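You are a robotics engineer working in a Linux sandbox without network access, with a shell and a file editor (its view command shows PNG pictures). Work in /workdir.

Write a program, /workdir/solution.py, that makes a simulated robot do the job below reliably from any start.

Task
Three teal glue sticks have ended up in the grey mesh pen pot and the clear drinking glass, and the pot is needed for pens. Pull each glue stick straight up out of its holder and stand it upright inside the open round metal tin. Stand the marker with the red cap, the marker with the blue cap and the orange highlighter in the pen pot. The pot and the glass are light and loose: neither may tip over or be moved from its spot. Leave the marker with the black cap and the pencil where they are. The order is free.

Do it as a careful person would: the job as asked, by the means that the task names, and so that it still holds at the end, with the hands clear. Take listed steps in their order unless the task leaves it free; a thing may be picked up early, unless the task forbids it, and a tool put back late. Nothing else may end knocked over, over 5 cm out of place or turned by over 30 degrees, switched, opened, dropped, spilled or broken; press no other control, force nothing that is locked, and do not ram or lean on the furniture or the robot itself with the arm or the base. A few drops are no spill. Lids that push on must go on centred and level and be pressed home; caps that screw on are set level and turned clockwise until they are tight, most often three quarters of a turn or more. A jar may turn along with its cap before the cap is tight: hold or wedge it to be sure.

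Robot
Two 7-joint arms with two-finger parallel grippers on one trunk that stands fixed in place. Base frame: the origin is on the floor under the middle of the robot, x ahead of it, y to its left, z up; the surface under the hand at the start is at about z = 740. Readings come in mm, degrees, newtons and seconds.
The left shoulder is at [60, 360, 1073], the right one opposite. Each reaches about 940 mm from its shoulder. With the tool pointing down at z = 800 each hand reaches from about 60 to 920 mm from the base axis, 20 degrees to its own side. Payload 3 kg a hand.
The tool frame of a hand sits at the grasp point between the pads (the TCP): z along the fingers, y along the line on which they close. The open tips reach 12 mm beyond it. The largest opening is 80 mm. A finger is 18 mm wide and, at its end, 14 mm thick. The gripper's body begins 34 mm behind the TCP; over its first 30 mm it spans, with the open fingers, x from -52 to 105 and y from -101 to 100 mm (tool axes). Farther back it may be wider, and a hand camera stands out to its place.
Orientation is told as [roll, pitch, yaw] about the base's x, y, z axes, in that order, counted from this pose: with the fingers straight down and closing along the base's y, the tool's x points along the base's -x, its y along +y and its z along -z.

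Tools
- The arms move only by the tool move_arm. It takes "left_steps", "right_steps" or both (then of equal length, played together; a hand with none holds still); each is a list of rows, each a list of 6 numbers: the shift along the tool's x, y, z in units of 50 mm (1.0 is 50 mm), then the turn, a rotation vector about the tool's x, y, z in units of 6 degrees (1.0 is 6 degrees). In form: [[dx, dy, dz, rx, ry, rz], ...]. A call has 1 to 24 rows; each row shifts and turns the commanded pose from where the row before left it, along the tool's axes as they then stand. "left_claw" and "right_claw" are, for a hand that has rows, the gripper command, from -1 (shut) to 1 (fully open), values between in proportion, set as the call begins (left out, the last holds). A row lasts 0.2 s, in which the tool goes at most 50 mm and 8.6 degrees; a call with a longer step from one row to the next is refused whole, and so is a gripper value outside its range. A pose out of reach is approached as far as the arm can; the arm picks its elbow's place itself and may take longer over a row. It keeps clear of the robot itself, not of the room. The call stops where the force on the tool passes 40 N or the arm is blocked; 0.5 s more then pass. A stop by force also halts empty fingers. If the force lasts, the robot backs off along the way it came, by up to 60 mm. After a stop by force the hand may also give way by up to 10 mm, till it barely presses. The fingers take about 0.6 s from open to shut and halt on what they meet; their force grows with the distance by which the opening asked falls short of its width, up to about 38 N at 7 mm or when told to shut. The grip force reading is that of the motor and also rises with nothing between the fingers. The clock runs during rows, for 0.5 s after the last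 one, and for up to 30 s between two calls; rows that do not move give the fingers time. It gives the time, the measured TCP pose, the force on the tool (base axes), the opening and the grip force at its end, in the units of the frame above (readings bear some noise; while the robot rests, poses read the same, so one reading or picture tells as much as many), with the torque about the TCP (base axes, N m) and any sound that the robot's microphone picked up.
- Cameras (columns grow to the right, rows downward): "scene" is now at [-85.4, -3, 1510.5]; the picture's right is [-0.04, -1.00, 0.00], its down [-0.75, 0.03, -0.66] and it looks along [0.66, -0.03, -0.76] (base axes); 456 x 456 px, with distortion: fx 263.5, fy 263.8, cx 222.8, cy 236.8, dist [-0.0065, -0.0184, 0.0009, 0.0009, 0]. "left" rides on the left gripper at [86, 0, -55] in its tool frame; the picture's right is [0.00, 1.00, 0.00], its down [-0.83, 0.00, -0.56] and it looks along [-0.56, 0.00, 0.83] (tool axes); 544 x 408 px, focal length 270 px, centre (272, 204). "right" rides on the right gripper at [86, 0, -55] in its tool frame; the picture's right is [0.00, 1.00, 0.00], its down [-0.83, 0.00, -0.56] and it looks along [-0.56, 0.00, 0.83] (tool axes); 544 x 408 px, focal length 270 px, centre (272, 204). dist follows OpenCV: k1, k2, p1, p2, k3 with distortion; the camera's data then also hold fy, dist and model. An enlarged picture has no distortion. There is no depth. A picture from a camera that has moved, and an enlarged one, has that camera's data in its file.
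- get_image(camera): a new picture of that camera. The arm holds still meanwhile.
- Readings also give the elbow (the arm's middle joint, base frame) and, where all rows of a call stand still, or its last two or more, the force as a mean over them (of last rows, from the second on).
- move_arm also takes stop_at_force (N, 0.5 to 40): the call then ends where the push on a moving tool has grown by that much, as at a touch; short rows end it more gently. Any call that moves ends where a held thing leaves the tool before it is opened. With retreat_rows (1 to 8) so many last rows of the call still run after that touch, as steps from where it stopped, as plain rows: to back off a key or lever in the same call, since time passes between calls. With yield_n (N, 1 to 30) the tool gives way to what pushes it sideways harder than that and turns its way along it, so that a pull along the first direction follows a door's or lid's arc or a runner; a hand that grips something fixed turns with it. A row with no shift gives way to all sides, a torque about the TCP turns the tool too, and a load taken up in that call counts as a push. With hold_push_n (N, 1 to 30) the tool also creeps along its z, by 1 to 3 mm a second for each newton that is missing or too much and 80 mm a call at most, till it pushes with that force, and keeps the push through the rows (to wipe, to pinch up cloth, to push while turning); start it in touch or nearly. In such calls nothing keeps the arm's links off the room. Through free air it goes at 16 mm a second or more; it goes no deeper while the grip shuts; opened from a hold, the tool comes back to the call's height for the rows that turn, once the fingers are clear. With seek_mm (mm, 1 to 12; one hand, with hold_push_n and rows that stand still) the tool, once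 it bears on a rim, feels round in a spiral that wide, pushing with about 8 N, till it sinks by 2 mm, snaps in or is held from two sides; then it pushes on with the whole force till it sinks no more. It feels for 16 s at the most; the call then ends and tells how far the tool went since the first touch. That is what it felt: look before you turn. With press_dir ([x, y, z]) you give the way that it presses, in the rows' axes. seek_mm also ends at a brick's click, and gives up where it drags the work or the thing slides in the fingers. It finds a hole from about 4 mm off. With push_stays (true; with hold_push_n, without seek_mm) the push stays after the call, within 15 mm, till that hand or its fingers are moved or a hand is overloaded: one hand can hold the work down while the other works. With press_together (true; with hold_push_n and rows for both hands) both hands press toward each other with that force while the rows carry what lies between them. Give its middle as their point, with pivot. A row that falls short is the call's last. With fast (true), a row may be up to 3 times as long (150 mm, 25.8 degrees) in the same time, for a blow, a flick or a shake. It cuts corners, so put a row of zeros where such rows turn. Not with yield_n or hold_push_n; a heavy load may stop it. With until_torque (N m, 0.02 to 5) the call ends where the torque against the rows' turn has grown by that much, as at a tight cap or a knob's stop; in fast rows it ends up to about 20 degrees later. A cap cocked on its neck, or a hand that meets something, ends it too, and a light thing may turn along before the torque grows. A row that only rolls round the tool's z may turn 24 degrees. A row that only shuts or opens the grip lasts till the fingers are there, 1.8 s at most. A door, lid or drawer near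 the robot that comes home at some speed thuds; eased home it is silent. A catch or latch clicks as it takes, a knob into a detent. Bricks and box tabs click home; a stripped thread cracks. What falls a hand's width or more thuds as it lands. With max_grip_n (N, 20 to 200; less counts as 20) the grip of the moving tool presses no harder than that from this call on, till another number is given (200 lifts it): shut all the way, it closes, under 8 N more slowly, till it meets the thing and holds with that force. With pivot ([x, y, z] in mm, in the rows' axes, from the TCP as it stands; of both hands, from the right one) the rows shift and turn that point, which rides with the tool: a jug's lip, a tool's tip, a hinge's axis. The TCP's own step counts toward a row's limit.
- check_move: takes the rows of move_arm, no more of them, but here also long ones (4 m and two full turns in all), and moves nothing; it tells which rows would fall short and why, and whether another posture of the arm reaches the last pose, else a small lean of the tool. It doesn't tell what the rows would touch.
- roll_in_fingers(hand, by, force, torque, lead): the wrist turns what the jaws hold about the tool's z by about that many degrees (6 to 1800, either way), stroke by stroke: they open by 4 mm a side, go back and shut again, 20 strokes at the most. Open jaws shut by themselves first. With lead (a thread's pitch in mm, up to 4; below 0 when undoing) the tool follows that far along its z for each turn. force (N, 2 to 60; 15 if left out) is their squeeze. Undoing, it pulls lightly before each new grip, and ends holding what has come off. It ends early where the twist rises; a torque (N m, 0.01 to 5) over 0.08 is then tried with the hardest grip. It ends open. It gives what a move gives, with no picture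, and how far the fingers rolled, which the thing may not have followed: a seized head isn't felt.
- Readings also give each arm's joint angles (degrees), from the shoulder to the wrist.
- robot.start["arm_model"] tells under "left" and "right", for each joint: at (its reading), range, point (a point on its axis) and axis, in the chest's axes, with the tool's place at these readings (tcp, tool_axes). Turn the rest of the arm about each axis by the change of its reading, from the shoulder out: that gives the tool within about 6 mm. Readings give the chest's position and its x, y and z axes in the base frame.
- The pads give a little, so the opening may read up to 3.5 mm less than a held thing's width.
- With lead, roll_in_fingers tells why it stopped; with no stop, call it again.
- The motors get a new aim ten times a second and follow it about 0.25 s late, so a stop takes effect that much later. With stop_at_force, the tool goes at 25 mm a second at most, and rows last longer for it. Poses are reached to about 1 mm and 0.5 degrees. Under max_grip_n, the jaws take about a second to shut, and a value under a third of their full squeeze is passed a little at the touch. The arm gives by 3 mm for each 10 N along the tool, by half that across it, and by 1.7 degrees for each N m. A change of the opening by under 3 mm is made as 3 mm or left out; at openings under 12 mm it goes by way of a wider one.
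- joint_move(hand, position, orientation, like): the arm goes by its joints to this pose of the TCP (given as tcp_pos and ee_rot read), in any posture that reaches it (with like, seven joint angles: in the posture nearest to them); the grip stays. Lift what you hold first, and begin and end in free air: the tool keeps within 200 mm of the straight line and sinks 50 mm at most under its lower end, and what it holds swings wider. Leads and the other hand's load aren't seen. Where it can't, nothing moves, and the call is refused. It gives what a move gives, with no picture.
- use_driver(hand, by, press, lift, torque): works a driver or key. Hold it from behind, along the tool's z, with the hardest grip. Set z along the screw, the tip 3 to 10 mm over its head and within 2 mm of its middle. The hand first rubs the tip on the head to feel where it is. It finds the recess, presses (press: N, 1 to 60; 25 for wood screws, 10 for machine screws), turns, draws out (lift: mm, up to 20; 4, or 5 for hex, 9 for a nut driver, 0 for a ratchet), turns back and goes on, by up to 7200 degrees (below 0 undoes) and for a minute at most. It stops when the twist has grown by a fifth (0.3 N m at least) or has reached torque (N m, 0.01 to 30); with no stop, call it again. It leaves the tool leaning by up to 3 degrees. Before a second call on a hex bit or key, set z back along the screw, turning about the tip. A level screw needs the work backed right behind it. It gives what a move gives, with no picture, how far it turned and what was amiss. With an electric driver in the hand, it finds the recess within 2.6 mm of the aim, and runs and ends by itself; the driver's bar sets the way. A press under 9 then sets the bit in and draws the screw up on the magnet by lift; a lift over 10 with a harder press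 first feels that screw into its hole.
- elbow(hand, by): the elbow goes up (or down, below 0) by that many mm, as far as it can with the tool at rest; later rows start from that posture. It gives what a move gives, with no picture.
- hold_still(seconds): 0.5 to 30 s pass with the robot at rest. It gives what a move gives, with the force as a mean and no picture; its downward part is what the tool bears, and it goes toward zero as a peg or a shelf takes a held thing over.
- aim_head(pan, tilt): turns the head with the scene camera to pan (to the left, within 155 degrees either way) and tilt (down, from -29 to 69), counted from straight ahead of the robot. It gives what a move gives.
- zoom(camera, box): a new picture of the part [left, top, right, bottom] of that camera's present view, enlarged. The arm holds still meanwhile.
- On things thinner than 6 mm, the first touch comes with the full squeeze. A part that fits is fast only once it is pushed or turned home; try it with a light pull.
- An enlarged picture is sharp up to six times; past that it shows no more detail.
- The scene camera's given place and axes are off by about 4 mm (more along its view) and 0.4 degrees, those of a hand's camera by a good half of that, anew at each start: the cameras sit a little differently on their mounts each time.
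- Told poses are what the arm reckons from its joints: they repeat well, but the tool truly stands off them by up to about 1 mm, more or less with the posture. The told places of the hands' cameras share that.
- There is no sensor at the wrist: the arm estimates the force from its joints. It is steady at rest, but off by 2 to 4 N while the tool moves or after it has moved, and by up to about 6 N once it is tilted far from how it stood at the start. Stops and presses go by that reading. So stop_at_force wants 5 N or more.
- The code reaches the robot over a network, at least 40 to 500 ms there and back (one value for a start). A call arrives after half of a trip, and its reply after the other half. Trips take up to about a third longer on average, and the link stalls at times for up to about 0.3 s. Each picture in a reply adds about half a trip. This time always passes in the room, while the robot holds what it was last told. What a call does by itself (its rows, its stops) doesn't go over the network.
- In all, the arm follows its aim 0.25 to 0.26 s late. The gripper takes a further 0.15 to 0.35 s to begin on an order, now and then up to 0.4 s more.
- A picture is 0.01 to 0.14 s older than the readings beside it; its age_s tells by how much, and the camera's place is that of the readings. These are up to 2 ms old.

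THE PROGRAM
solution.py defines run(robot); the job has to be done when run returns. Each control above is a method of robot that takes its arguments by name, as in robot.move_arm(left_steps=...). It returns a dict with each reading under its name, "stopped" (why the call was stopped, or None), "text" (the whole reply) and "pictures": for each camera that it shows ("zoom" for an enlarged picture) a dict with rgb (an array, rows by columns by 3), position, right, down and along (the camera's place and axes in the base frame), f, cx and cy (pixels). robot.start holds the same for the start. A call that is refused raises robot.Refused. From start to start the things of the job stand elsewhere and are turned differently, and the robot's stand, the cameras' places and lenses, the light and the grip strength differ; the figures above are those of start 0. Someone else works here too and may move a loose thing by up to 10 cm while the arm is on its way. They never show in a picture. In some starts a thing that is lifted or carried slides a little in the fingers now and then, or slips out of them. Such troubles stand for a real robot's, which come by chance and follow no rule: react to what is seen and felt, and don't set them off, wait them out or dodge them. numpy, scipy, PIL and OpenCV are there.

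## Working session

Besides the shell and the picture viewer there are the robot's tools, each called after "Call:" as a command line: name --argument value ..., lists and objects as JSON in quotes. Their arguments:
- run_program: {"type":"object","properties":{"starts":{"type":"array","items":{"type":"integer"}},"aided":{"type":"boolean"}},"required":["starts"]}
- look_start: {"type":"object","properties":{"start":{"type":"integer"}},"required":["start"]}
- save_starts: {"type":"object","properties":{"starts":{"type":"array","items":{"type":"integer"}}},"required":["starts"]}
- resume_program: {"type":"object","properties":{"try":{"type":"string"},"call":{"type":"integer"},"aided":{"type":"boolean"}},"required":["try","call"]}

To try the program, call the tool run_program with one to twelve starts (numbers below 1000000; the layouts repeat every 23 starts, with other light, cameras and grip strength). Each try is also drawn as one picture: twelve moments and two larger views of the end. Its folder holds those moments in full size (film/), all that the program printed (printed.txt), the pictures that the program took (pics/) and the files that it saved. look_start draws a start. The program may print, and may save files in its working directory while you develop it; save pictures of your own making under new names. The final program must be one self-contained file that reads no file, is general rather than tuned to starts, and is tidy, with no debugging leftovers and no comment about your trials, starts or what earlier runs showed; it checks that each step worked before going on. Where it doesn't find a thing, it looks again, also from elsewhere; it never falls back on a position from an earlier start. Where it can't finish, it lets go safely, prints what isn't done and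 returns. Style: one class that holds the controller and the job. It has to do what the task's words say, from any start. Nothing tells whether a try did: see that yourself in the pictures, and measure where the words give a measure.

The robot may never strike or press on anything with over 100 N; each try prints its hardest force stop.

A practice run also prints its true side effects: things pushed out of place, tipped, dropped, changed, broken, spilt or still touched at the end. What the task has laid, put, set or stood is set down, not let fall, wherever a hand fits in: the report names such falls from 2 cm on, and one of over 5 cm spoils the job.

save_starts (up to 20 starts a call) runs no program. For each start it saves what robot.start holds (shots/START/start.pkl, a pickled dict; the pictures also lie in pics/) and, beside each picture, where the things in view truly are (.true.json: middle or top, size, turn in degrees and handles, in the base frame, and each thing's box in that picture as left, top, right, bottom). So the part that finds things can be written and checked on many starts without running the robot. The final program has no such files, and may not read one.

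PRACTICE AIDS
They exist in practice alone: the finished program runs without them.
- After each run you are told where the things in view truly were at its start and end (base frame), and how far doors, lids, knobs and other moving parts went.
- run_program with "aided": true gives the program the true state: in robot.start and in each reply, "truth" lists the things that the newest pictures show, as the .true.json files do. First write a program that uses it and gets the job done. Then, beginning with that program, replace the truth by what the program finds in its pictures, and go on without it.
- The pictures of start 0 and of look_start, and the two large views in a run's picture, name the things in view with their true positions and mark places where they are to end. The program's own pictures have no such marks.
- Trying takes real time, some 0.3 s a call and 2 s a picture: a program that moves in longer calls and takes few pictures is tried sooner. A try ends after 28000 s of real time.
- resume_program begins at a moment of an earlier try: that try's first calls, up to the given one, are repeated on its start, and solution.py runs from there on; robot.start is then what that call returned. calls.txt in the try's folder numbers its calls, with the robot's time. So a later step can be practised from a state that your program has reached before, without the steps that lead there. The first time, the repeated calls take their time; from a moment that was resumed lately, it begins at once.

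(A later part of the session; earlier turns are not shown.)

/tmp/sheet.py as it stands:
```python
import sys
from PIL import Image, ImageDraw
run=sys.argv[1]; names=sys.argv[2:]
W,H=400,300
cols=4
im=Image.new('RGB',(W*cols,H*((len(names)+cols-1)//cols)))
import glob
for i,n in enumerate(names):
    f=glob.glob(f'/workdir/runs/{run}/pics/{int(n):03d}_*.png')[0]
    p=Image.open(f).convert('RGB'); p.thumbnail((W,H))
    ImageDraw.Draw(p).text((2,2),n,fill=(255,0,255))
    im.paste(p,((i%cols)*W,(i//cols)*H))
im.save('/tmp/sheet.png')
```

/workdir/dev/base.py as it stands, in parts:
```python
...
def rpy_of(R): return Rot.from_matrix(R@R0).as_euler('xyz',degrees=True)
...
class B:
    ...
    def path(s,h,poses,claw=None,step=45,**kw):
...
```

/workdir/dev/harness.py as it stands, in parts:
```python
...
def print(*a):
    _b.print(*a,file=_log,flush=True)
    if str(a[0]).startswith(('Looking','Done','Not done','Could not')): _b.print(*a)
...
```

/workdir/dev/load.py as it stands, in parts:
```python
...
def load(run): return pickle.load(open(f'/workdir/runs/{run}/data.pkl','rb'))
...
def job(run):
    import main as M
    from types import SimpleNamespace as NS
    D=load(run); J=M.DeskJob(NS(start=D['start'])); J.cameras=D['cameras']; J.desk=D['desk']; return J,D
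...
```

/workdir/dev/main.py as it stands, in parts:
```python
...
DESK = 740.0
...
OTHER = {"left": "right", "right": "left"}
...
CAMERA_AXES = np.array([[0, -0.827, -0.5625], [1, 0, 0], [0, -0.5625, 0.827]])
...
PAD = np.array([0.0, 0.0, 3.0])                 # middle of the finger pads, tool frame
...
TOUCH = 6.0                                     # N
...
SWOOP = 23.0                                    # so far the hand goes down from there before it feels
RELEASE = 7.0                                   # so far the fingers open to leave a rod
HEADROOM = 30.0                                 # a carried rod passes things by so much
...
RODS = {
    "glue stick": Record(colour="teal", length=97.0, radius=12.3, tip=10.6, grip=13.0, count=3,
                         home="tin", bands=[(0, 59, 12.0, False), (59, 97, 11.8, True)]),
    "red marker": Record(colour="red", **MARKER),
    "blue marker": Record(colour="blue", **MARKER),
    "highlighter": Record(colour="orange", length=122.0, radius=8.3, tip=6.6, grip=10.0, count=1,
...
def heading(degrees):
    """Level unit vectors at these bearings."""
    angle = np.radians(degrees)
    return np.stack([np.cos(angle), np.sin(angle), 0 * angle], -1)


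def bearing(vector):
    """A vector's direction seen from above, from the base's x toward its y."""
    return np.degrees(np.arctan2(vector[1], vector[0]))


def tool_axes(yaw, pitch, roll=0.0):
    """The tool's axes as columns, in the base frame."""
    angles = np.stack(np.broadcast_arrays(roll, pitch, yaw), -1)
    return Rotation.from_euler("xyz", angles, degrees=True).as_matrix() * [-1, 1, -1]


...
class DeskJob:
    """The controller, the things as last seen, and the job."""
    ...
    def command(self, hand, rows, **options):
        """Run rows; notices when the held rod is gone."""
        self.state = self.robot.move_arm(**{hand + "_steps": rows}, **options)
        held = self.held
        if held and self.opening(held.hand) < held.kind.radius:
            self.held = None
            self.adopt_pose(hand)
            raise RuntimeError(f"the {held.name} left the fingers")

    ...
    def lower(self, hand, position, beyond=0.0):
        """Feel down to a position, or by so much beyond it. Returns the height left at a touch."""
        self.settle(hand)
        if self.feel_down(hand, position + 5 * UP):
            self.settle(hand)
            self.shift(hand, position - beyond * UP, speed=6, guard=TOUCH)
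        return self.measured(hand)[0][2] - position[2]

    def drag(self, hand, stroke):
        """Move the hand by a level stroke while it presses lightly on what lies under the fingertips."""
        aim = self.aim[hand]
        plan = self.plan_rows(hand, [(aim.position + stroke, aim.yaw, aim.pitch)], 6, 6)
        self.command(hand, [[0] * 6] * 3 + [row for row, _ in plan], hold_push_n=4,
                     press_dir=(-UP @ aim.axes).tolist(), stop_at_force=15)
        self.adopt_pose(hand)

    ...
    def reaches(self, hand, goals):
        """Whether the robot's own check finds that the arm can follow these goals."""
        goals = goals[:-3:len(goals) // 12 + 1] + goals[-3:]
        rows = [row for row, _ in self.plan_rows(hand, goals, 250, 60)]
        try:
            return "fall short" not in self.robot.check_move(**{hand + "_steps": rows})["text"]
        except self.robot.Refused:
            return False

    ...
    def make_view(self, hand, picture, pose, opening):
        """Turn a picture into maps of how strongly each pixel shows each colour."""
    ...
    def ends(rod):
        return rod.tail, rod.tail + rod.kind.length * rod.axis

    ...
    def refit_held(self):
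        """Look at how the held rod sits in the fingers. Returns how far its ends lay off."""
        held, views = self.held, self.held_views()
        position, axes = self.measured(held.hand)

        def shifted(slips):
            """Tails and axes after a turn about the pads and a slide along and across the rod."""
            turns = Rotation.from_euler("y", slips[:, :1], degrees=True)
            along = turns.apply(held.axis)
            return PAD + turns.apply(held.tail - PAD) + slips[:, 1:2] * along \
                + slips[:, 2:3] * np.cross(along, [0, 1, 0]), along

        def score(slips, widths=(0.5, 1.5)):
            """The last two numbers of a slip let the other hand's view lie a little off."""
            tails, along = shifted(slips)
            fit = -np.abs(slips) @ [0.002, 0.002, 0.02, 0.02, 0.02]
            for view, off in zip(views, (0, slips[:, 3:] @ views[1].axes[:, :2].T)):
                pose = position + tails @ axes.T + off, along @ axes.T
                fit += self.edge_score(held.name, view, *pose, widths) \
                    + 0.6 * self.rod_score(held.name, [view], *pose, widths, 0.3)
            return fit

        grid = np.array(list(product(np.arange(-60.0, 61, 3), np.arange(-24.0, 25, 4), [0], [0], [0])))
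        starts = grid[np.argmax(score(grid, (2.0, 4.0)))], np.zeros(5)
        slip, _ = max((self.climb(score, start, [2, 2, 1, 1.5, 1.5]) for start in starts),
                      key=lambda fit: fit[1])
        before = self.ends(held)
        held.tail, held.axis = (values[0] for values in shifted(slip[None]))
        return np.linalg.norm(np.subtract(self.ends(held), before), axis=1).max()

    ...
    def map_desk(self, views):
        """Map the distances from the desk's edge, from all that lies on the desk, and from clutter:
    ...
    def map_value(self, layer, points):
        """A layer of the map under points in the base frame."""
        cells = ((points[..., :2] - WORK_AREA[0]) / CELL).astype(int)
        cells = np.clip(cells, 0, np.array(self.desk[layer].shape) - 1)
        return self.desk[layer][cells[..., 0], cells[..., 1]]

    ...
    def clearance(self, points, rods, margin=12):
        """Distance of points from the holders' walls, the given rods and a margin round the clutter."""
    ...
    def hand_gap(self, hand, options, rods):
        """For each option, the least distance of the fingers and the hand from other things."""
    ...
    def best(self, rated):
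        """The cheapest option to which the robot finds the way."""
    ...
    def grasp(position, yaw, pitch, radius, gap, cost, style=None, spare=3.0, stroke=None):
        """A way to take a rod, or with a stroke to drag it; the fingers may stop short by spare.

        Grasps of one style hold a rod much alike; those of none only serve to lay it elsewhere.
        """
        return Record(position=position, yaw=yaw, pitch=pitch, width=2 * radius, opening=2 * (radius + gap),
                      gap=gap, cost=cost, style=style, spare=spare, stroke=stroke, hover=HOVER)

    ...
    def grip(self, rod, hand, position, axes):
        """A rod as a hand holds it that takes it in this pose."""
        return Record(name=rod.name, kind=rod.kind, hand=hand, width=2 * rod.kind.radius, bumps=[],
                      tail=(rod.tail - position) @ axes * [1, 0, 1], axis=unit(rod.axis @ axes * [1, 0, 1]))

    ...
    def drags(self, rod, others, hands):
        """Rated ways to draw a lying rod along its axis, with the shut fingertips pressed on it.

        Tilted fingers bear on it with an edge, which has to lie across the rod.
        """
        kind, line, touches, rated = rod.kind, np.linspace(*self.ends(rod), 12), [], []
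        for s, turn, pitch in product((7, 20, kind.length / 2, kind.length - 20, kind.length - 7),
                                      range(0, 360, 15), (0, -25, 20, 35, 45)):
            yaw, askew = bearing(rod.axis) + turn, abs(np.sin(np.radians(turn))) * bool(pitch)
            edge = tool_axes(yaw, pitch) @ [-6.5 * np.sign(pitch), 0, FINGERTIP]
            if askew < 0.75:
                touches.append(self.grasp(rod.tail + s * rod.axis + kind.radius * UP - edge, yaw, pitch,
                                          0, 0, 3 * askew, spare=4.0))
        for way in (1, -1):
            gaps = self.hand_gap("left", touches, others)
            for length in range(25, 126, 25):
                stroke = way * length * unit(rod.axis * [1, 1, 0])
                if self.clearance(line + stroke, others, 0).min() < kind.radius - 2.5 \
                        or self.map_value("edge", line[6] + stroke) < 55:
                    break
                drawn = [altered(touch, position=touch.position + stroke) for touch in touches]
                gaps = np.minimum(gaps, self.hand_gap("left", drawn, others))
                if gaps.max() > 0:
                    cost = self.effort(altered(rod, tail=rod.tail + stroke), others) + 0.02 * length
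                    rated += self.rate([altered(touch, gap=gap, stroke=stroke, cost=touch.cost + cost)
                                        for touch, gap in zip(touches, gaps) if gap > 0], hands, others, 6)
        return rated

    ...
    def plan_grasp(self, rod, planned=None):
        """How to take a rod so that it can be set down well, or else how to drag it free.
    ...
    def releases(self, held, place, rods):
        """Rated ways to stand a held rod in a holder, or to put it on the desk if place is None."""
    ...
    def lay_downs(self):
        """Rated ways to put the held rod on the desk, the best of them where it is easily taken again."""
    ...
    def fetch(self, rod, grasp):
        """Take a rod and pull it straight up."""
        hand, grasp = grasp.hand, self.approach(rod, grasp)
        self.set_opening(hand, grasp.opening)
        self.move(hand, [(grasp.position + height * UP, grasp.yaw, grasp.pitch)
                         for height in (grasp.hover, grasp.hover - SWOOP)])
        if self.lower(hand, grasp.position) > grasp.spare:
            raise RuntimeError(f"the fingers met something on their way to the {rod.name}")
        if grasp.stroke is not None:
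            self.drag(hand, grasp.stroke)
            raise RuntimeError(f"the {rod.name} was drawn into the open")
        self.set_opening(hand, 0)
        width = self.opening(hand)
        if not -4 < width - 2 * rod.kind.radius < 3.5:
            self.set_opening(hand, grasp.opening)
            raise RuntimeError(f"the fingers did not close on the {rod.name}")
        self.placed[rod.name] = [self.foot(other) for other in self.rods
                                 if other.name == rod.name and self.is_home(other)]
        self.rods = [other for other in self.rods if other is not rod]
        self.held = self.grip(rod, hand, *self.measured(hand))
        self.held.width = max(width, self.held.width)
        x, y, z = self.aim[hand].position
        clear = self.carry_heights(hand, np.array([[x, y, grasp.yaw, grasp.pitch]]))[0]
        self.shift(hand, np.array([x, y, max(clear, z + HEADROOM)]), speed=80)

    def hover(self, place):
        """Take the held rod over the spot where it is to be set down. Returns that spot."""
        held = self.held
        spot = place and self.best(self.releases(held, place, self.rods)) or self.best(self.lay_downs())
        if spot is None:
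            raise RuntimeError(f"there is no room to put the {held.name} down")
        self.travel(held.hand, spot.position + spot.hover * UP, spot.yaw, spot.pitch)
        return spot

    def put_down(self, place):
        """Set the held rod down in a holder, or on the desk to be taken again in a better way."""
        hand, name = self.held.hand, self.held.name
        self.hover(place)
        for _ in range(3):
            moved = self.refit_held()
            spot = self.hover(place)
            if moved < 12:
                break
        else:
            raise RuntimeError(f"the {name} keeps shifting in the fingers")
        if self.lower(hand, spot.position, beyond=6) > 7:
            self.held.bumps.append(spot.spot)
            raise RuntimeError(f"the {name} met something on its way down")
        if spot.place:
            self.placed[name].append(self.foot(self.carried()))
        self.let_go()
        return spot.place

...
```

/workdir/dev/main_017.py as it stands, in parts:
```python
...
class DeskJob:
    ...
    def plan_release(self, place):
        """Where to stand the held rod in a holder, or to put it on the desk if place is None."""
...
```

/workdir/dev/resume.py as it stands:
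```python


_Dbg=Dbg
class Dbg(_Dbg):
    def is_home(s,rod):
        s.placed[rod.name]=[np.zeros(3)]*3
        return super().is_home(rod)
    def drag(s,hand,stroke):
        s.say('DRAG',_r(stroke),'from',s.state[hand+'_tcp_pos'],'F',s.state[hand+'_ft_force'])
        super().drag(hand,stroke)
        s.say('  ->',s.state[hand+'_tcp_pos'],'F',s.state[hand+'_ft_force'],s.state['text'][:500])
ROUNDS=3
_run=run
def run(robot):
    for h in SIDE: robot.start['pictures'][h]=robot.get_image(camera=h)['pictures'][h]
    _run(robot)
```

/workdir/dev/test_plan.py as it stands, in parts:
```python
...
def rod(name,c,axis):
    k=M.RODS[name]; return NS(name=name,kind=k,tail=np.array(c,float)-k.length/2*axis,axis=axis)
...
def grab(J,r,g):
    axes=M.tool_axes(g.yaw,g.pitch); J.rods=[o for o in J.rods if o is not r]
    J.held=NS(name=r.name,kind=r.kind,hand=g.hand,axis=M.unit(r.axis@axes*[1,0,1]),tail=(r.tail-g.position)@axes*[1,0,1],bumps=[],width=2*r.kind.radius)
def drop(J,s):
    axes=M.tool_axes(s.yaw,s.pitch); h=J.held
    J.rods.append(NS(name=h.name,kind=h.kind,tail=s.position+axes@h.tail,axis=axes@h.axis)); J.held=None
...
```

```bash
cd /workdir/dev && cat > test_moved.py <<'E'
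from test_plan import *
from collections import Counter
import copy
UP=M.UP
rng=np.random.default_rng(int(sys.argv[1])); mode=sys.argv[3]
runs=sorted(p.split('/')[-1] for p in glob.glob('/workdir/runs/02[35]_start*'))
import os
if not os.path.exists('/tmp/worlds.pkl'):
    W=[]
    for run in runs:
        J,D=job(run); J.desk=None; J.map_desk([J.make_view(d['hand'],d['pic'],d['pose'],d['w']) for d in D['shots'][:4]])
        d=[d for d in D['shots'] if d['tag']=='fetch'][0]
        st={k:v for k,v in D['start'].items() if k!='pictures'}
        W.append((run,st,J.desk,d['holders'],d['rods']))
    pickle.dump(W,open('/tmp/worlds.pkl','wb'))
W=pickle.load(open('/tmp/worlds.pkl','rb'))
def world(k):
    run,st,desk,holders,rods=W[k]
    J=M.DeskJob(NS(start=st)); J.reaches=lambda *a:True; J.route=lambda *a:[]; J.make_room_for=lambda h:None
    J.plan_release=lambda p:J.best(J.releases(J.held,p,J.rods) if p else J.lay_downs())
    J.desk=desk; J.holders=copy.deepcopy(holders); return J,copy.deepcopy(rods)
def simulate(J,r,fixed,o):
    pot=J.holders['pot'].centre; res='loop'
    for step in range(6):
        J.rods=fixed+[r]; J.failures=[r.name]*step
        g=J.plan_grasp(r)
        if g is None: o+=' NONE'; res='none'; break
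        if g.stroke is not None:
            o+=f' drag({g.hand[0]} y{g.yaw:.0f} p{g.pitch:.0f} g{g.gap:.1f} {g.stroke[:2].round()})'
            r.tail=r.tail+.95*g.stroke; continue
        grab(J,r,g); s=J.plan_release(r.kind.home)
        o+=f' grasp({g.hand[0]} p{g.pitch} g{g.gap:.1f})'
        if s: o+=' HOME'; res='home%d'%step; J.held=None; break
        s=J.plan_release(None)
        if not s: o+=' NOLAY'; res='nolay'; break
        drop(J,s); r=J.rods[-1]; o+=f' lay{(s.position[:2]).round()}'
    return res,o
if __name__=='__main__':
  C=Counter()
  for trial in range(int(sys.argv[2])):
    k=int(rng.integers(len(W))); J,rods=world(k); pot=J.holders['pot'].centre; tin=J.holders['tin'].centre
    pens=[r for r in rods if r.name!='glue stick']; r0=pens[rng.integers(len(pens))]; kind=r0.kind
    fixed=[NS(name='glue stick',kind=M.RODS['glue stick'],tail=np.array([*tin,744])+33*M.heading(a),axis=UP) for a in (0,120,240)]
    fixed+=[NS(name=p.name,kind=p.kind,tail=np.array([*pot,744])+21*M.heading(a),axis=UP) for p,a in zip([p for p in pens if p is not r0],(245,5))]
    mid=np.mean(J.ends(r0),0)[:2]
    while 1:
        if mode=='moved': c=mid+rng.uniform(40,100)*M.heading(rng.uniform(0,360))[:2]; az=M.bearing(r0.axis)+rng.uniform(-30,30)
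        else: c=np.array([rng.uniform(pot[0]-190,pot[0]+150),rng.uniform(pot[1]-420,pot[1]+450)]); az=rng.uniform(0,360)
        r=rod(r0.name,[*c,740+kind.radius],M.heading(az))
        P=np.linspace(*J.ends(r),20); g=J.clearance(P,[],0).min()-kind.radius
        if 0<g and J.map_value('edge',P[10])>12 and all(np.linalg.norm(P[:,:2]-h.centre,axis=1).min()>h.radius for h in J.holders.values()): break
    res,o=simulate(J,r,fixed,f"W{k} {r.name[:4]} {c.round()} rel{(c-pot).round()} az{M.bearing(r.axis):.0f} gap{g:.0f} edge{J.map_value('edge',P[10]):.0f} clut{J.map_value('clutter',P).min():.0f}:")
    C[res]+=1
    if res not in('home0','home1'): print(o,flush=True)
  print(sorted(C.items()))
E
export OMP_NUM_THREADS=1 OPENBLAS_NUM_THREADS=1; timeout 100 python test_moved.py 0 1 moved; (timeout 450 python test_moved.py 1 400 moved > /tmp/m1.txt &  timeout 450 python test_moved.py 2 250 any > /tmp/m2.txt; wait); cut -c1-220 /tmp/m1.txt /tmp/m2.txt
```

```text
[('home0', 1)]
W11 blue [762. 359.] rel[122. 358.] az-66 gap50 edge308 clut59: drag(l y9 p0 g7.2 [  51. -114.]) drag(l y9 p0 g13.2 [  51. -114.]) grasp(l p22 g10.2) lay[629. 129.] grasp(l p30 g12.0) HOME
W2 blue [789. 418.] rel[ 98. 418.] az106 gap48 edge260 clut57: drag(l y151 p45 g9.5 [-34. 120.]) drag(l y16 p0 g14.8 [-7. 24.]) grasp(l p30 g10.8) HOME
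W13 red  [ 596. -205.] rel[-143. -154.] az92 gap46 edge50 clut563: NONE
W10 red  [ 562. -209.] rel[-127. -259.] az-67 gap14 edge62 clut638: NONE
W10 red  [ 537. -210.] rel[-152. -260.] az-76 gap30 edge36 clut647: NONE
W2 red  [668. -70.] rel[-23. -70.] az-10 gap25 edge168 clut318: drag(l y65 p0 g7.1 [-25.   5.]) grasp(r p30 g8.8) lay[595.  88.] grasp(l p30 g12.0) HOME
W13 blue [863. 117.] rel[124. 168.] az-86 gap114 edge218 clut156: drag(l y109 p45 g13.0 [  2. -25.]) drag(l y109 p45 g24.6 [  2. -25.]) drag(l y109 p45 g24.6 [  2. -25.]) drag(l y124 p45 g24.6 [  2. -25.]) drag(l y124 p3
W1 high [ 745. -302.] rel[  53. -252.] az-162 gap11 edge238 clut383: drag(r y123 p0 g15.7 [72. 23.]) grasp(r p0 g11.6) lay[616. 124.] grasp(l p22 g12.0) HOME
W10 high [781. 468.] rel[ 92. 418.] az5 gap6 edge214 clut14: drag(l y5 p0 g33.5 [-100.   -9.]) grasp(l p22 g7.8) lay[595. 126.] grasp(l p30 g12.0) HOME
W20 red  [ 608. -337.] rel[-132. -286.] az156 gap22 edge58 clut436: NONE
W9 red  [ 521. -323.] rel[-168. -273.] az129 gap36 edge20 clut697: NONE
W7 red  [ 756. -103.] rel[  67. -103.] az-124 gap19 edge254 clut368: drag(r y161 p0 g7.5 [28. 42.]) drag(r y161 p0 g7.5 [56. 83.]) drag(r y191 p20 g5.5 [14. 21.]) drag(r y191 p20 g8.9 [14. 21.]) drag(l y-169 p45 g5.6 [-1
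W10 red  [784. -67.] rel[  95. -117.] az-55 gap34 edge286 clut403: drag(r y170 p0 g22.3 [ 43. -62.]) drag(r y-25 p0 g7.3 [ 14. -21.]) drag(r y-40 p-25 g21.6 [ 14. -21.]) drag(r y-40 p-25 g24.9 [ 14. -21.]) drag(r y-40 p-
W17 red  [ 848. -295.] rel[ 107. -244.] az-70 gap72 edge232 clut272: drag(r y35 p0 g12.7 [  8. -24.]) grasp(r p22 g11.9) lay[645.  52.] grasp(l p30 g12.0) HOME
W14 high [ 891. -202.] rel[ 150. -153.] az-95 gap132 edge190 clut352: drag(r y-125 p45 g18.8 [ -2. -25.]) drag(r y55 p-25 g24.1 [ -2. -25.]) drag(r y-125 p45 g9.9 [ 2. 25.]) drag(r y-125 p35 g24.6 [ 2. 25.]) drag(r y-125
W19 blue [840.  70.] rel[149.  70.] az71 gap78 edge240 clut182: drag(l y101 p45 g16.7 [ -8. -24.]) drag(l y101 p45 g17.9 [ 8. 24.]) drag(l y26 p-25 g6.6 [ -8. -24.]) drag(l y26 p-25 g7.6 [ 8. 24.]) drag(l y101 p45 g16.7 
W15 high [ 830. -148.] rel[ 92. -96.] az94 gap46 edge250 clut367: NONE
W1 red  [ 777. -147.] rel[ 85. -97.] az72 gap6 edge276 clut359: drag(r y177 p0 g12.6 [ 38. 119.]) drag(r y162 p0 g9.9 [15. 48.]) drag(l y-153 p35 g33.3 [ 8. 24.]) drag(l y-153 p35 g32.3 [ -8. -24.]) drag(l y-153 p45 g6.4
W5 blue [781.  47.] rel[90. -3.] az-48 gap17 edge280 clut324: drag(l y87 p45 g6.7 [-83.  93.]) drag(l y-48 p20 g22.7 [-83.  93.]) grasp(l p22 g12.0) HOME
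W11 red  [639. -78.] rel[ -2. -78.] az-163 gap4 edge180 clut404: drag(r y167 p-25 g7.0 [96. 29.]) grasp(r p0 g8.8) lay[570. 152.] grasp(l p30 g12.0) HOME
W14 high [801.  45.] rel[60. 94.] az48 gap4 edge254 clut237: drag(l y33 p-25 g8.7 [17. 19.]) drag(l y-147 p45 g13.6 [17. 19.]) drag(l y-147 p35 g22.6 [-17. -19.]) drag(l y-162 p20 g46.4 [17. 19.]) drag(l y-147 p20 g6.3 [
W15 blue [ 602. -340.] rel[-137. -288.] az150 gap25 edge52 clut696: drag(l y-180 p45 g24.6 [ 22. -13.]) NONE
W16 high [753. -84.] rel[  63. -134.] az-72 gap10 edge250 clut426: NONE
W6 high [776.  43.] rel[87. 43.] az-51 gap46 edge278 clut302: drag(l y-81 p0 g7.0 [-79.  97.]) grasp(l p0 g12.0) lay[595. 154.] grasp(l p30 g12.0) HOME
W5 red  [816.   4.] rel[125. -46.] az72 gap45 edge264 clut281: NONE
W1 blue [808. 298.] rel[116. 348.] az145 gap63 edge276 clut72: drag(l y-5 p0 g31.7 [-103.   71.]) grasp(l p0 g12.0) lay[668.  97.] grasp(l p22 g4.4) HOME
W15 high [ 858. -284.] rel[ 120. -232.] az48 gap67 edge220 clut475: drag(r y3 p0 g7.0 [17. 19.]) grasp(r p30 g9.4) lay[639. 160.] grasp(l p22 g12.0) HOME
W1 red  [ 578. -327.] rel[-115. -277.] az137 gap12 edge72 clut457: NONE
W16 blue [820. -93.] rel[ 129. -144.] az-159 gap7 edge264 clut401: drag(r y201 p20 g7.1 [23.  9.]) grasp(r p22 g9.8) lay[595. 132.] grasp(l p30 g12.0) HOME
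W21 blue [833. 354.] rel[144. 355.] az130 gap40 edge250 clut49: NONE
W8 high [777. -44.] rel[ 88. -44.] az129 gap1 edge274 clut357: drag(r y114 p0 g6.4 [ 47. -58.]) grasp(r p22 g9.6) lay[594. 200.] grasp(l p22 g12.0) HOME
W17 red  [823. -30.] rel[83. 20.] az-45 gap23 edge256 clut322: drag(l y105 p45 g17.2 [-53.  53.]) grasp(r p30 g12.0) lay[645.  48.] grasp(l p30 g12.0) HOME
W15 high [ 798. -431.] rel[  60. -379.] az-69 gap7 edge186 clut638: drag(r y6 p0 g8.8 [ 36. -93.]) grasp(r p30 g11.2) lay[639. 160.] grasp(l p22 g12.0) HOME
```

```bash
cd /workdir/dev && wc -l /tmp/m1.txt /tmp/m2.txt; cut -c1-150 /tmp/m1.txt; grep -h -B4 "is not where it was\|did not close\|met something on their" ../runs/02[357]*/log.txt | grep "FETCH\|Looking" | cut -c1-120; grep -h -A12 "is not where it was\|did not close\|met something on their" ../runs/02[357]*/log.txt | grep -c STOCK
```

```text
   7 /tmp/m1.txt
  26 /tmp/m2.txt
  33 total
W11 blue [762. 359.] rel[122. 358.] az-66 gap50 edge308 clut59: drag(l y9 p0 g7.2 [  51. -114.]) drag(l y9 p0 g13.2 [  51. -114.]) grasp(l p22 g10.2) 
W2 blue [789. 418.] rel[ 98. 418.] az106 gap48 edge260 clut57: drag(l y151 p45 g9.5 [-34. 120.]) drag(l y16 p0 g14.8 [-7. 24.]) grasp(l p30 g10.8) HOM
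W13 red  [ 596. -205.] rel[-143. -154.] az92 gap46 edge50 clut563: NONE
W10 red  [ 562. -209.] rel[-127. -259.] az-67 gap14 edge62 clut638: NONE
W10 red  [ 537. -210.] rel[-152. -260.] az-76 gap30 edge36 clut647: NONE
W2 red  [668. -70.] rel[-23. -70.] az-10 gap25 edge168 clut318: drag(l y65 p0 g7.1 [-25.   5.]) grasp(r p30 g8.8) lay[595.  88.] grasp(l p30 g12.0) HO
W13 blue [863. 117.] rel[124. 168.] az-86 gap114 edge218 clut156: drag(l y109 p45 g13.0 [  2. -25.]) drag(l y109 p45 g24.6 [  2. -25.]) drag(l y109 p4
#176 t328 FETCH blue[704.0, 166.0, 749.0] el0 az-96 q0.66
Looking again: the blue marker is not where it was.
#229 t486 FETCH blue[694.0, 188.0, 749.0] el0 az151 q0.76
Looking again: the blue marker is not where it was.
#119 t260 FETCH red [552.0, 90.0, 749.0] el0 az-101 q0.80
Looking again: the fingers did not close on the red marker.
#116 t231 FETCH high[532.0, 362.0, 748.0] el0 az93 q0.81
Looking again: the highlighter is not where it was.
#154 t336 FETCH red [503.0, 101.0, 749.0] el0 az-99 q0.69
Looking again: the red marker is not where it was.
#193 t415 FETCH high[613.0, 169.0, 748.0] el0 az-99 q0.82
Looking again: the highlighter is not where it was.
#225 t493 FETCH high[593.0, 159.0, 748.0] el0 az0 q0.79
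Looking again: the fingers did not close on the highlighter.
#117 t222 FETCH red [651.0, 54.0, 752.0] el-3 az70 q0.71
Looking again: the red marker is not where it was.
#122 t240 FETCH red [578.0, 241.0, 749.0] el0 az-152 q0.78
Looking again: the red marker is not where it was.
#115 t221 FETCH red [620.0, 15.0, 749.0] el0 az95 q0.73
Looking again: the fingers did not close on the red marker.
0
```

```bash
cd /workdir && python - <<'E'
import re,glob,numpy as np
for f in sorted(glob.glob('runs/0[12][0-9]_start*/log.txt')):
    L=open(f).read().split('\n'); prev=None; slip=False
    for l in L:
        if 'left the fingers' in l or 'on the desk for' in l or 'drawn into' in l: slip=True
        if 'STOCK' in l:
            try: S=eval(l[l.find('['):l.find(' missing')])
            except Exception: continue
            cur={s[0]:s for s in S if s[1] is None and s[0]!='glue'}
            if prev and not slip:
                for k in cur:
                    if k in prev and np.linalg.norm(np.subtract(cur[k][2],prev[k][2]))>12:
                        print(f.split('/')[1],k,prev[k][2],prev[k][4],'->',np.subtract(cur[k][2],prev[k][2]),cur[k][4]-prev[k][4])
            prev=cur; slip=False
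E
grep -l "has been moved\|tin is not where\|pot is not where\|glass is not where" runs/0[12]*/printed.txt
```

```text
022_start46 red  [-88.0, 132.0] -127 -> [-13.   9.] -5
022_start46 high [-140.0, 420.0] 81 -> [  59. -187.] -104
022_start50 blue [-33.0, 229.0] 118 -> [  36. -126.] -17
022_start51 red  [-143.0, 27.0] -124 -> [ 75. -13.] 20
022_start51 red  [-68.0, 14.0] -104 -> [-18.  -1.] 168
022_start51 high [-135.0, 223.0] -99 -> [166. -73.] 170
022_start51 blue [-81.0, 421.0] -90 -> [ 106. -369.] 241
022_start53 red  [-87.0, 52.0] 71 -> [-16.  33.] 33
022_start53 high [-111.0, 264.0] -120 -> [ 22. -71.] 1
022_start53 high [-89.0, 193.0] -119 -> [ 43. -62.] 266
022_start53 blue [-4.0, 233.0] -70 -> [ -7. -73.] -23
022_start60 high [-29.0, 172.0] 65 -> [ 39. -80.] -134
022_start60 blue [4.0, 386.0] 103 -> [  17. -238.] -219
022_start61 high [-127.0, 347.0] 96 -> [ 173. -186.] -202
022_start62 high [-85.0, 107.0] 29 -> [ 54. -44.] 25
022_start62 high [-31.0, 63.0] 54 -> [23. 66.] 2
023_start101 blue [12.0, 216.0] -96 -> [-45.  41.] -1
023_start104 blue [3.0, 138.0] 151 -> [22. 61.] -9
023_start105 red  [-139.0, 40.0] -101 -> [ 19. -51.] 2
023_start109 high [-157.0, 413.0] 93 -> [ 16. -75.] -1
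023_start111 red  [-137.0, 100.0] -99 -> [ 42. -79.] 3
025_start120 high [-126.0, 219.0] -99 -> [-6. 96.] -2
025_start121 high [-96.0, 160.0] 0 -> [35. 54.] 3
025_start122 red  [-90.0, 55.0] 70 -> [  9. -59.] 1
027_start126 red  [-62.0, 191.0] -152 -> [-48.  62.] -21
027_start130 red  [-69.0, 15.0] 95 -> [-53.  52.] 8
runs/010_start0/printed.txt
runs/017_start12/printed.txt
runs/017_start22/printed.txt
runs/022_start51/printed.txt
runs/022_start61/printed.txt
```

```bash
cd /workdir && awk '{printf "%s:%s:%s ", $1,$2,$4}' runs/026_start130/calls.txt | tr ' ' '\n' | sed 's/move_arm/m/;s/get_image/I/;s/check_move/CHK/;s/zoom/z/' | awk -F: '{printf "%s%s ", ($1%10==0? "["$1"@"$2"]":""), $3}'; echo; ls runs/026_start130/pics | grep png | tr '\n' ' ' | sed 's/.png//g;s/_zoom//g'
```

```text
m m I m I m I m I [10@23.6]m m z m z m z m z m [20@41.1]z m z CHK m z m z CHK m [30@61.2]m m m m m m m m m I [40@79.2]m I m I m I m m z m [50@102.0]z m z m z m z m z CHK [60@125.6]m z m z CHK m m m m m [70@139.4]m m m m m m CHK m m z [80@156.6]z CHK m m m m m m m m [90@175.6]z m z m CHK m z m z CHK [100@198.3]m m m m m m m m m m [110@212.1]CHK m m z z CHK m m m m [120@234.3]m m m z m z CHK m z m [130@253.9]z CHK m m m m m m m m [140@269.0]CHK m m z z CHK m m m m [150@287.6]m m m m m m z m z joint_move [160@306.6]CHK m m z CHK m m m m m [170@325.1]m m CHK m m z z CHK m m [180@340.6]z z CHK m m z z CHK m m [190@349.4]m m m m I m I m I m [200@372.4]I m m z m z m z m z [210@403.5]m z m z CHK m m m z z [220@422.8]CHK m m m m m m m z m [230@446.8]z CHK m z CHK m m m m m [240@461.3]m m m m CHK m m m m z [250@479.8]z CHK m m m m m m m m [260@501.9]m z m z m CHK m z CHK m [270@519.4]m m m m m m m m CHK m [280@540.6]m z z CHK m m m m m m [290@561.6]m z m z m m m joint_move m I [300@583.8]m m I m I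 m I m m z [310@606.4]m z m z m z m z m z [320@632.5]m 
000_left 000_right 000_scene 003_left 006_right 008_right 011_left 015 018 020 023 025 028 032 034 050_left 052_right 055_right 057_left 061 064 066 069 072 074 078 080 100 101 113 115 120 122 139 140 151 153 156 158 173 174 187 189 195 208 209 214 215 219 220 229_left 231_right 233_right 235_left 239 241 243 245 248 250 255 256 266 268 272 289 290 301 304 308 323 324 333 336 342_left 345_right 347_right 349_left 353 355 357 359 361 363 
```

```bash
cd /workdir && python /tmp/sheet.py 026_start130 195 208 209 214 215 219 220 255 256 266 268 363
```

```text
(no output)
```

View /tmp/sheet.png

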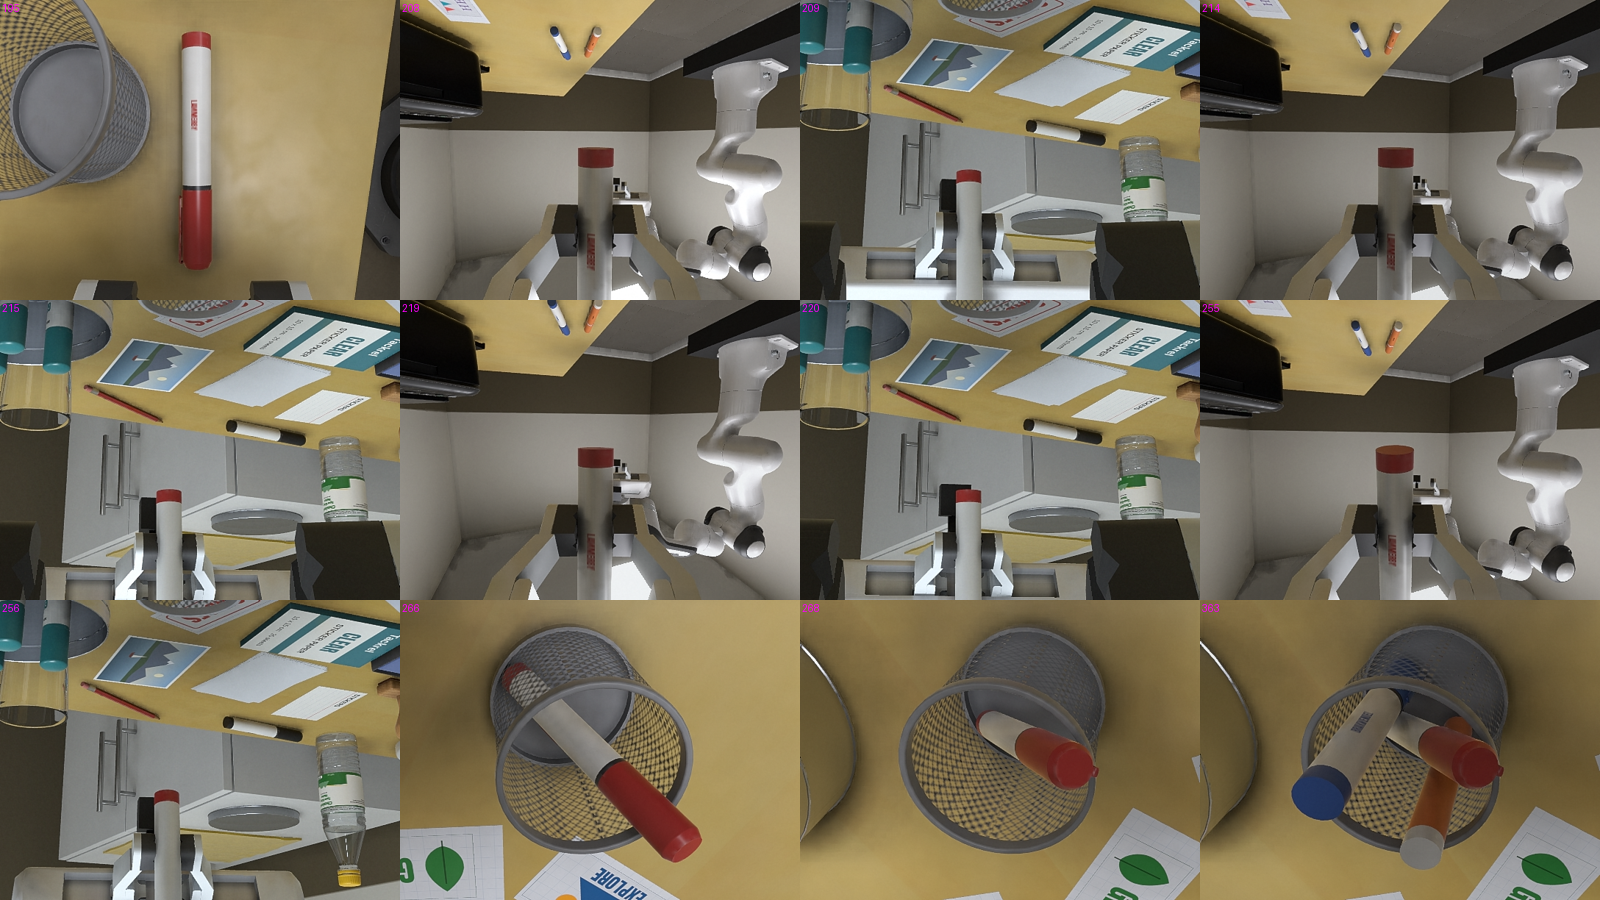

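```bash
cd /workdir/dev && python - <<'E'
import re,glob,numpy as np
v=[]
for f in sorted(glob.glob('../runs/02[2357]_start*/log.txt')):
    mode=None; plan=''
    for l in open(f):
        if 'FETCH' in l: mode='f'
        if 'DELIVER' in l: mode='d'
        if 'plan (' in l: plan=l.strip()
        m=re.search(r'lowered off (\[.*?\])',l)
        if m and mode=='d':
            z=eval(m[1])[2]; v.append(z)
            if z<-3.5 or z>4: print(f.split('/')[2],z,plan[-90:])
print(len(v),np.percentile(v,[0,1,5,50,95,99,100]))
q=[float(re.search(r' q([\d.]+) moved',l)[1]) for f in glob.glob('../runs/02[2357]_start*/log.txt') for l in open(f) if ' held ' in l and ' moved ' in l]
print(len(q),np.percentile(q,[0,1,5,50,95]))
E
cat > test_held2.py <<'E'
from load import *
import main as M, json, copy, sys
from types import SimpleNamespace as NS
from base import rpy_of
def pic(run,n):
    f=glob.glob(f'/workdir/runs/{run}/pics/{n:03d}_*.json')[0]
    p={k:(np.array(v) if isinstance(v,list) else v) for k,v in json.load(open(f)).items()}
    p['rgb']=np.array(Image.open(f[:-4]+'png').convert('RGB')); return p
def pose(p):
    ax=np.column_stack([p['right'],p['down'],p['along']])@M.CAMERA_AXES.T
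    return p['position']-ax@M.CAMERA_PLACE, ax
def prep(J,pics,poses):
    J.state=dict(J.state)
    for h,(ps,w) in poses.items(): J.state[h+'_tcp_pos']=ps[0]; J.state[h+'_ee_rot']=rpy_of(ps[1]); J.state[h+'_grip_width']=w
    J.travel=lambda *a:None; J.shoot=lambda eye,pts:pics[eye]
    oc=M.DeskJob.climb; J.fits=[]
    def climb(*a,**k): r=oc(J,*a,**k); J.fits.append(r); return r
    J.climb=climb
if __name__=='__main__':
  if sys.argv[1]=='130':
    J,D=job('027_start130'); d=D['shots'][-1]; J.holders=d['holders']; J.rods=[]
    kind=M.RODS['red marker']; ax=np.array([-.866,0,-.5])
    A=M.tool_axes(0,30); r=NS(name='red marker',kind=kind,tail=np.array([-116.,0,-7]),axis=np.array([1.,0,0]))
    for a,b in ((208,209),(214,215),(219,220),(255,256)):
        pa,pb=pic('026_start130',a),pic('026_start130',b)
        hand='right' if pose(pb)[0][1]>0 else 'left'
        if a==208: J.held=J.grip(r,hand,np.zeros(3),A)
        prep(J,{hand:pa,M.OTHER[hand]:pb},{hand:(pose(pa),16),M.OTHER[hand]:(pose(pb),80)})
        m=J.refit_held(); print(hand,round(m,1),[(f[0].round(1),round(f[1],2)) for f in J.fits],np.round(J.ends(J.held)))
  else:
    n=0
    for run in sorted(p.split('/')[-1] for pat in sys.argv[1:] for p in glob.glob(f'/workdir/runs/{pat}_start*')):
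        J,D=job(run); S=[d for d in D['shots'] if d['tag']=='held' and d['held'] is not None]
        for a,b in zip(S,S[1:]):
            if b['n']!=a['n']+1 or a['hand']!=a['held'].hand: continue
            J.held,J.rods,J.holders=copy.deepcopy((a['held'],a['rods'],a['holders']))
            prep(J,{a['hand']:a['pic'],b['hand']:b['pic']},a['poses'])
            m=J.refit_held(); n+=1
            if m>10 or np.abs(J.fits[0][0]-J.fits[1][0]).max()>5: print(run,a['n'],J.held.name,round(m,1),[(f[0].round(1).tolist(),round(f[1],2)) for f in J.fits],flush=True)
    print(n)
E
python test_held2.py 130
```

```text
022_start57 7.6 [745.1, -414.9, 755.9], 'yaw 45 pitch 29 open 31.6 gap 17.3 cost 26.1', '', '', None) 0.0s
022_start57 24.5 46.2, -129.1, 828.2], 'yaw 70 pitch -61 open 31.6 gap 13.0 cost 10.2', '', '', 'tin') 0.0s
022_start61 4.5  [675.9, 25.1, 854.9], 'yaw -80 pitch -60 open 23.6 gap 4.9 cost 2.8', '', '', 'pot') 0.0s
022_start62 4.3  [679.9, 27.4, 859.0], 'yaw -70 pitch -68 open 24.4 gap 6.4 cost 0.7', '', '', 'pot') 0.0s
209 [-2.9   -2.6   -2.1   -0.3    1.6    4.484 24.5  ]
212 [0.9    1.4622 1.57   1.81   2.22  ]
right 12.9 [(array([ -0. , -12.9,  -0. ,  -1.7,   0.5]), np.float64(0.95)), (array([ 0. , -3. , -0. , -1.3, -0. ]), np.float64(0.68))] [[108.   0.  71.]
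 [ -9.   0.   3.]]
right 10.2 [(array([ 4.5, -0. , -0. , -1.3,  0.8]), np.float64(0.91)), (array([ 4.6, -0. ,  0. , -1.3,  0.8]), np.float64(0.91))] [[113.   0.  62.]
 [ -9.   0.   4.]]
right 9.7 [(array([ 8. , -2.2,  0. , -1.4, -0. ]), np.float64(0.88)), (array([-4.4, -0.7,  0. , -1.7, -1. ]), np.float64(0.92))] [[109.   0.  70.]
 [ -8.   0.   3.]]
right 11.2 [(array([ 5. ,  2.2, -0. , -1.5,  0.3]), np.float64(0.93)), (array([ 3.5,  2.3,  0. , -1.6,  0. ]), np.float64(0.92))] [[112.   0.  60.]
 [-10.   0.   3.]]
```

```bash
cd /workdir/dev && python - <<'E'
s=open('main.py').read()
old='''        grid = np.array(list(product(np.arange(-60.0, 61, 3), np.arange(-24.0, 25, 4), [0], [0], [0])))
'''
new='''        slides = (PAD - held.tail) @ held.axis - np.arange(-4, held.kind.length + 5, 4)
        grid = np.array(list(product(np.arange(-60.0, 61, 3), slides, [0], [0], [0])))
'''
assert old in s; s=s.replace(old,new)
open('main.py','w').write(s)
E
python test_held2.py 130; export OMP_NUM_THREADS=1 OPENBLAS_NUM_THREADS=1; python test_held2.py 022 023 > /tmp/h1.txt & python test_held2.py 025 027 019 > /tmp/h2.txt; wait; cut -c1-200 /tmp/h1.txt /tmp/h2.txt; grep -h " held " ../runs/02[2357]_start*/log.txt | awk '{for(i=1;i<=NF;i++) if($i ~ /^q[01]\.[0-4]|^q0/) print}' | cut -c1-160
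```

```text
right 77.6 [(array([ 0. , 77.6, -0. , -1.4,  0. ]), np.float64(1.36)), (array([ 0. , -3. , -0. , -1.3, -0. ]), np.float64(0.68))] [[ 30.   0.  25.]
 [-87.   0. -42.]]
right 1.2 [(array([-0.7,  0.2, -0. , -1.6, -0. ]), np.float64(1.53)), (array([-0.7,  0.2, -0. , -1.6, -0. ]), np.float64(1.53))] [[ 29.   0.  26.]
 [-87.   0. -43.]]
right 0.6 [(array([-0.4,  0. ,  0. , -2. , -0.3]), np.float64(1.5)), (array([-0.4,  0. , -0. , -2. , -0.2]), np.float64(1.5))] [[ 29.   0.  26.]
 [-87.   0. -44.]]
right 21.9 [(array([12.8,  0.1,  0. , -1.2,  0.2]), np.float64(1.46)), (array([12.8,  0. ,  0. , -1.2,  0.2]), np.float64(1.46))] [[ 33.   0.  19.]
 [-95.   0. -24.]]
022_start46 160 glue stick 0.5 [([0.3, 6.5, -0.0, 0.8, -1.3], np.float64(1.55)), ([0.3, -0.2, 0.0, 1.0, 4.9], np.float64(1.61))]
022_start50 77 glue stick 12.0 [([-0.0, -11.9, 1.7, -1.2, 0.0], np.float64(1.98)), ([0.2, -11.9, 1.6, -1.1, 0.0], np.float64(1.97))]
116
019_start51 38 glue stick 1.0 [([-0.4, -0.7, 0.6, -7.0, 0.0], np.float64(1.74)), ([-0.8, -0.7, 0.6, 0.5, 0.4], np.float64(1.39))]
025_start119 250 blue marker 55.5 [([-26.2, 8.7, 1.5, -0.2, 1.8], np.float64(1.88)), ([-8.4, 8.3, 0.7, 0.2, 1.0], np.float64(0.85))]
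170
     held glue[590.0, -171.0, 909.0] el90 az85 e[-1.7, 0.5, 0.5] t1/-47 fit [-0.6, -0.3, -0.0, -2.5, 0.3] q1.46 moved 0.9 -> glue[591.0, -171.0, 908.0] el89 az1
     held glue[594.0, -191.0, 907.0] el90 az-137 e[-1.9, -0.2, -0.8] t2/-90 fit [4.1, 0.2, -0.0, -2.2, -0.1] q1.39 moved 5.9 -> glue[596.0, -190.0, 908.0] el86 
     held glue[629.0, -244.0, 907.0] el90 az-140 fit [0.3, -0.0, 0.1, 2.0, 3.4] q1.48 moved 0.4 -> glue[629.0, -244.0, 906.0] el90 az-140
     held blue[678.0, 18.0, 954.0] el-89 az88 fit [-11.3, 9.5, -0.0, 0.3, -0.7] q0.90 moved 55.5 -> blue[682.0, -8.0, 954.0] el-64 az-80
```

```bash
cd /workdir/dev && python - <<'E'
s=open('main.py').read()
def rep(old,new):
    global s
    assert s.count(old)==1,old
    s=s.replace(old,new)
rep('''        self.command(hand, [[0] * 6] * 3 + [row for row, _ in plan], hold_push_n=4,
                     press_dir=(-UP @ aim.axes).tolist(), stop_at_force=15)
''','''        push = 4 + float(np.clip(self.state[hand + "_ft_force"][2], 0, TOUCH))   # the reading has an offset
        self.command(hand, [[0] * 6] * 3 + [row for row, _ in plan], hold_push_n=push,
                     press_dir=(-UP @ aim.axes).tolist(), stop_at_force=15)
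''')
rep('''        for way in (1, -1):
            gaps = self.hand_gap("left", touches, others)
''','''        brink = min(self.map_value("edge", line[6]) - 7, 55)
        for way in (1, -1):
            gaps = self.hand_gap("left", touches, others)
''')
rep('''self.map_value("edge", line[6] + stroke) < 55:''','''self.map_value("edge", line[6] + stroke) < brink:''')
rep('''        if self.lower(hand, grasp.position) > grasp.spare:
''','''        if self.lower(hand, grasp.position, 0 if grasp.stroke is None else SEEK) > grasp.spare:
''')
rep('''        if self.lower(hand, spot.position, beyond=6) > 7:
            self.held.bumps.append(spot.spot)
            raise RuntimeError(f"the {name} met something on its way down")
''','''        depth = SEEK if spot.place else spot.position[2] - DESK
        if not 1.5 - depth < self.lower(hand, spot.position, depth) < 7:
            self.held.bumps.append(spot.spot)
            raise RuntimeError(f"the {name} did not touch down where it should")
''')
rep('''        """Take the held rod over the spot where it is to be set down. Returns that spot."""
        held = self.held
        spot = place and self.best(self.releases(held, place, self.rods)) or self.best(self.lay_downs())
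''','''        """Take the held rod over the spot where it is to be set down. Returns that spot.

        That is on the desk if the grip does not suit the holder, or has failed there several times.
        """
        held = self.held
        rated = self.releases(held, place, self.rods) if place and len(held.bumps) < 3 else []
        spot = self.best(rated) or self.best(self.lay_downs())
''')
rep('''RELEASE = 7.0 ''','''SEEK = 10.0                                     # so far it feels on where a touch is due
RELEASE = 7.0 ''')
open('main.py','w').write(s)
E
awk 'length>110' main.py; sed -i 's/^    C\[res\]+=1$/    C[res]+=1\n    if time.time()-T0>float(os.environ.get("TMAX",400)): break/; s/^import copy$/import copy,time; T0=time.time()/' test_moved.py
export OMP_NUM_THREADS=1 OPENBLAS_NUM_THREADS=1 TMAX=480; (python test_moved.py 1 4000 moved > /tmp/m1.txt &  python test_moved.py 3 4000 moved > /tmp/m2.txt; wait); cut -c1-250 /tmp/m1.txt /tmp/m2.txt
```

```text
W11 blue [762. 359.] rel[122. 358.] az-66 gap50 edge308 clut59: drag(l y9 p0 g7.2 [  51. -114.]) drag(l y9 p0 g13.2 [  51. -114.]) grasp(l p22 g10.2) lay[629. 129.] grasp(l p30 g12.0) HOME
W2 blue [789. 418.] rel[ 98. 418.] az106 gap48 edge260 clut57: drag(l y151 p45 g9.5 [-34. 120.]) drag(l y16 p0 g14.8 [-7. 24.]) grasp(l p30 g10.8) HOME
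W10 red  [ 562. -209.] rel[-127. -259.] az-67 gap14 edge62 clut638: NONE
W2 red  [668. -70.] rel[-23. -70.] az-10 gap25 edge168 clut318: drag(l y65 p0 g7.1 [-25.   5.]) grasp(r p30 g8.8) lay[595.  88.] grasp(l p30 g12.0) HOME
W13 blue [863. 117.] rel[124. 168.] az-86 gap114 edge218 clut156: drag(l y109 p45 g13.0 [  2. -25.]) drag(l y109 p45 g24.6 [  2. -25.]) drag(l y109 p45 g24.6 [  2. -25.]) drag(l y124 p45 g24.6 [  2. -25.]) drag(l y124 p35 g36.7 [-3. 50.]) drag(l y109
[('home0', 284), ('home1', 73), ('home2', 2), ('home3', 1), ('loop', 1), ('none', 1)]
W23 red  [530. -24.] rel[-110.  -73.] az16 gap5 edge76 clut466: drag(r y151 p45 g13.2 [24.  7.]) drag(r y151 p45 g13.9 [-24.  -7.]) drag(r y166 p45 g10.6 [24.  7.]) drag(r y166 p45 g11.2 [-24.  -7.]) drag(r y151 p45 g13.2 [24.  7.]) drag(r y166 p45 g
W10 red  [534. -93.] rel[-156. -143.] az-104 gap23 edge32 clut552: drag(r y121 p45 g16.8 [18. 73.]) grasp(r p0 g8.7) lay[595. 152.] grasp(l p30 g12.0) HOME
W5 red  [621.  23.] rel[-70. -27.] az-116 gap2 edge116 clut403: NONE
W2 blue [786. 402.] rel[ 96. 402.] az105 gap54 edge276 clut62: drag(l y15 p0 g17.7 [ 26. -96.]) grasp(l p0 g10.4) lay[679. 154.] grasp(l p30 g12.0) HOME
W10 red  [546. -83.] rel[-143. -133.] az-111 gap16 edge44 clut531: drag(l y-156 p45 g5.6 [18. 47.]) grasp(r p0 g0.1) lay[595. 180.] grasp(l p30 g12.0) HOME
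[('home0', 338), ('home1', 73), ('home2', 3), ('loop', 1), ('none', 1)]
```

```bash
cd /workdir/dev && sed -i 's/^ROUNDS=3/ROUNDS=4/' resume.py && cat main.py harness.py resume.py > ../solution.py; cat stress.py
```

```text
# ---- practice only: let go of each rod once in mid-carry, to exercise the recoveries
class Dbg(Dbg):
    drops=None
    def hover(s,place):
        if s.drops is None:
            s.drops={n:k.count for n,k in RODS.items()}; s.rng=np.random.default_rng(int(abs(s.start_poses['left'][0][0])*10)); s.fresh=True
        held=s.held
        if s.fresh and s.drops[held.name]>0 and place:
            spot=s.best(s.releases(held,place,s.rods))
            if spot:
                s.drops[held.name]-=1; s.fresh=False; h=held.hand
                rows=[r for r,_ in s.plan_rows(h,s.route(h,spot.position+spot.hover*UP,spot.yaw,spot.pitch),24,6)]
                k=int(s.rng.integers(0 if held.kind.home=='tin' else len(rows)//2,max(len(rows)-2,1)))
                for f in range(0,k,24): s.command(h,rows[f:min(f+24,k)])
                s.held=None
                s.command(h,rows[k:k+4],**{h+'_claw':(held.width+14)/40-1}); s.adopt_pose(h)
                raise RuntimeError(f'TEST DROP {held.name} row {k}/{len(rows)} at {_r(s.measured(h)[0],0)}')
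        return super().hover(place)
    def deliver(s):
        super().deliver(); s.fresh=True
```

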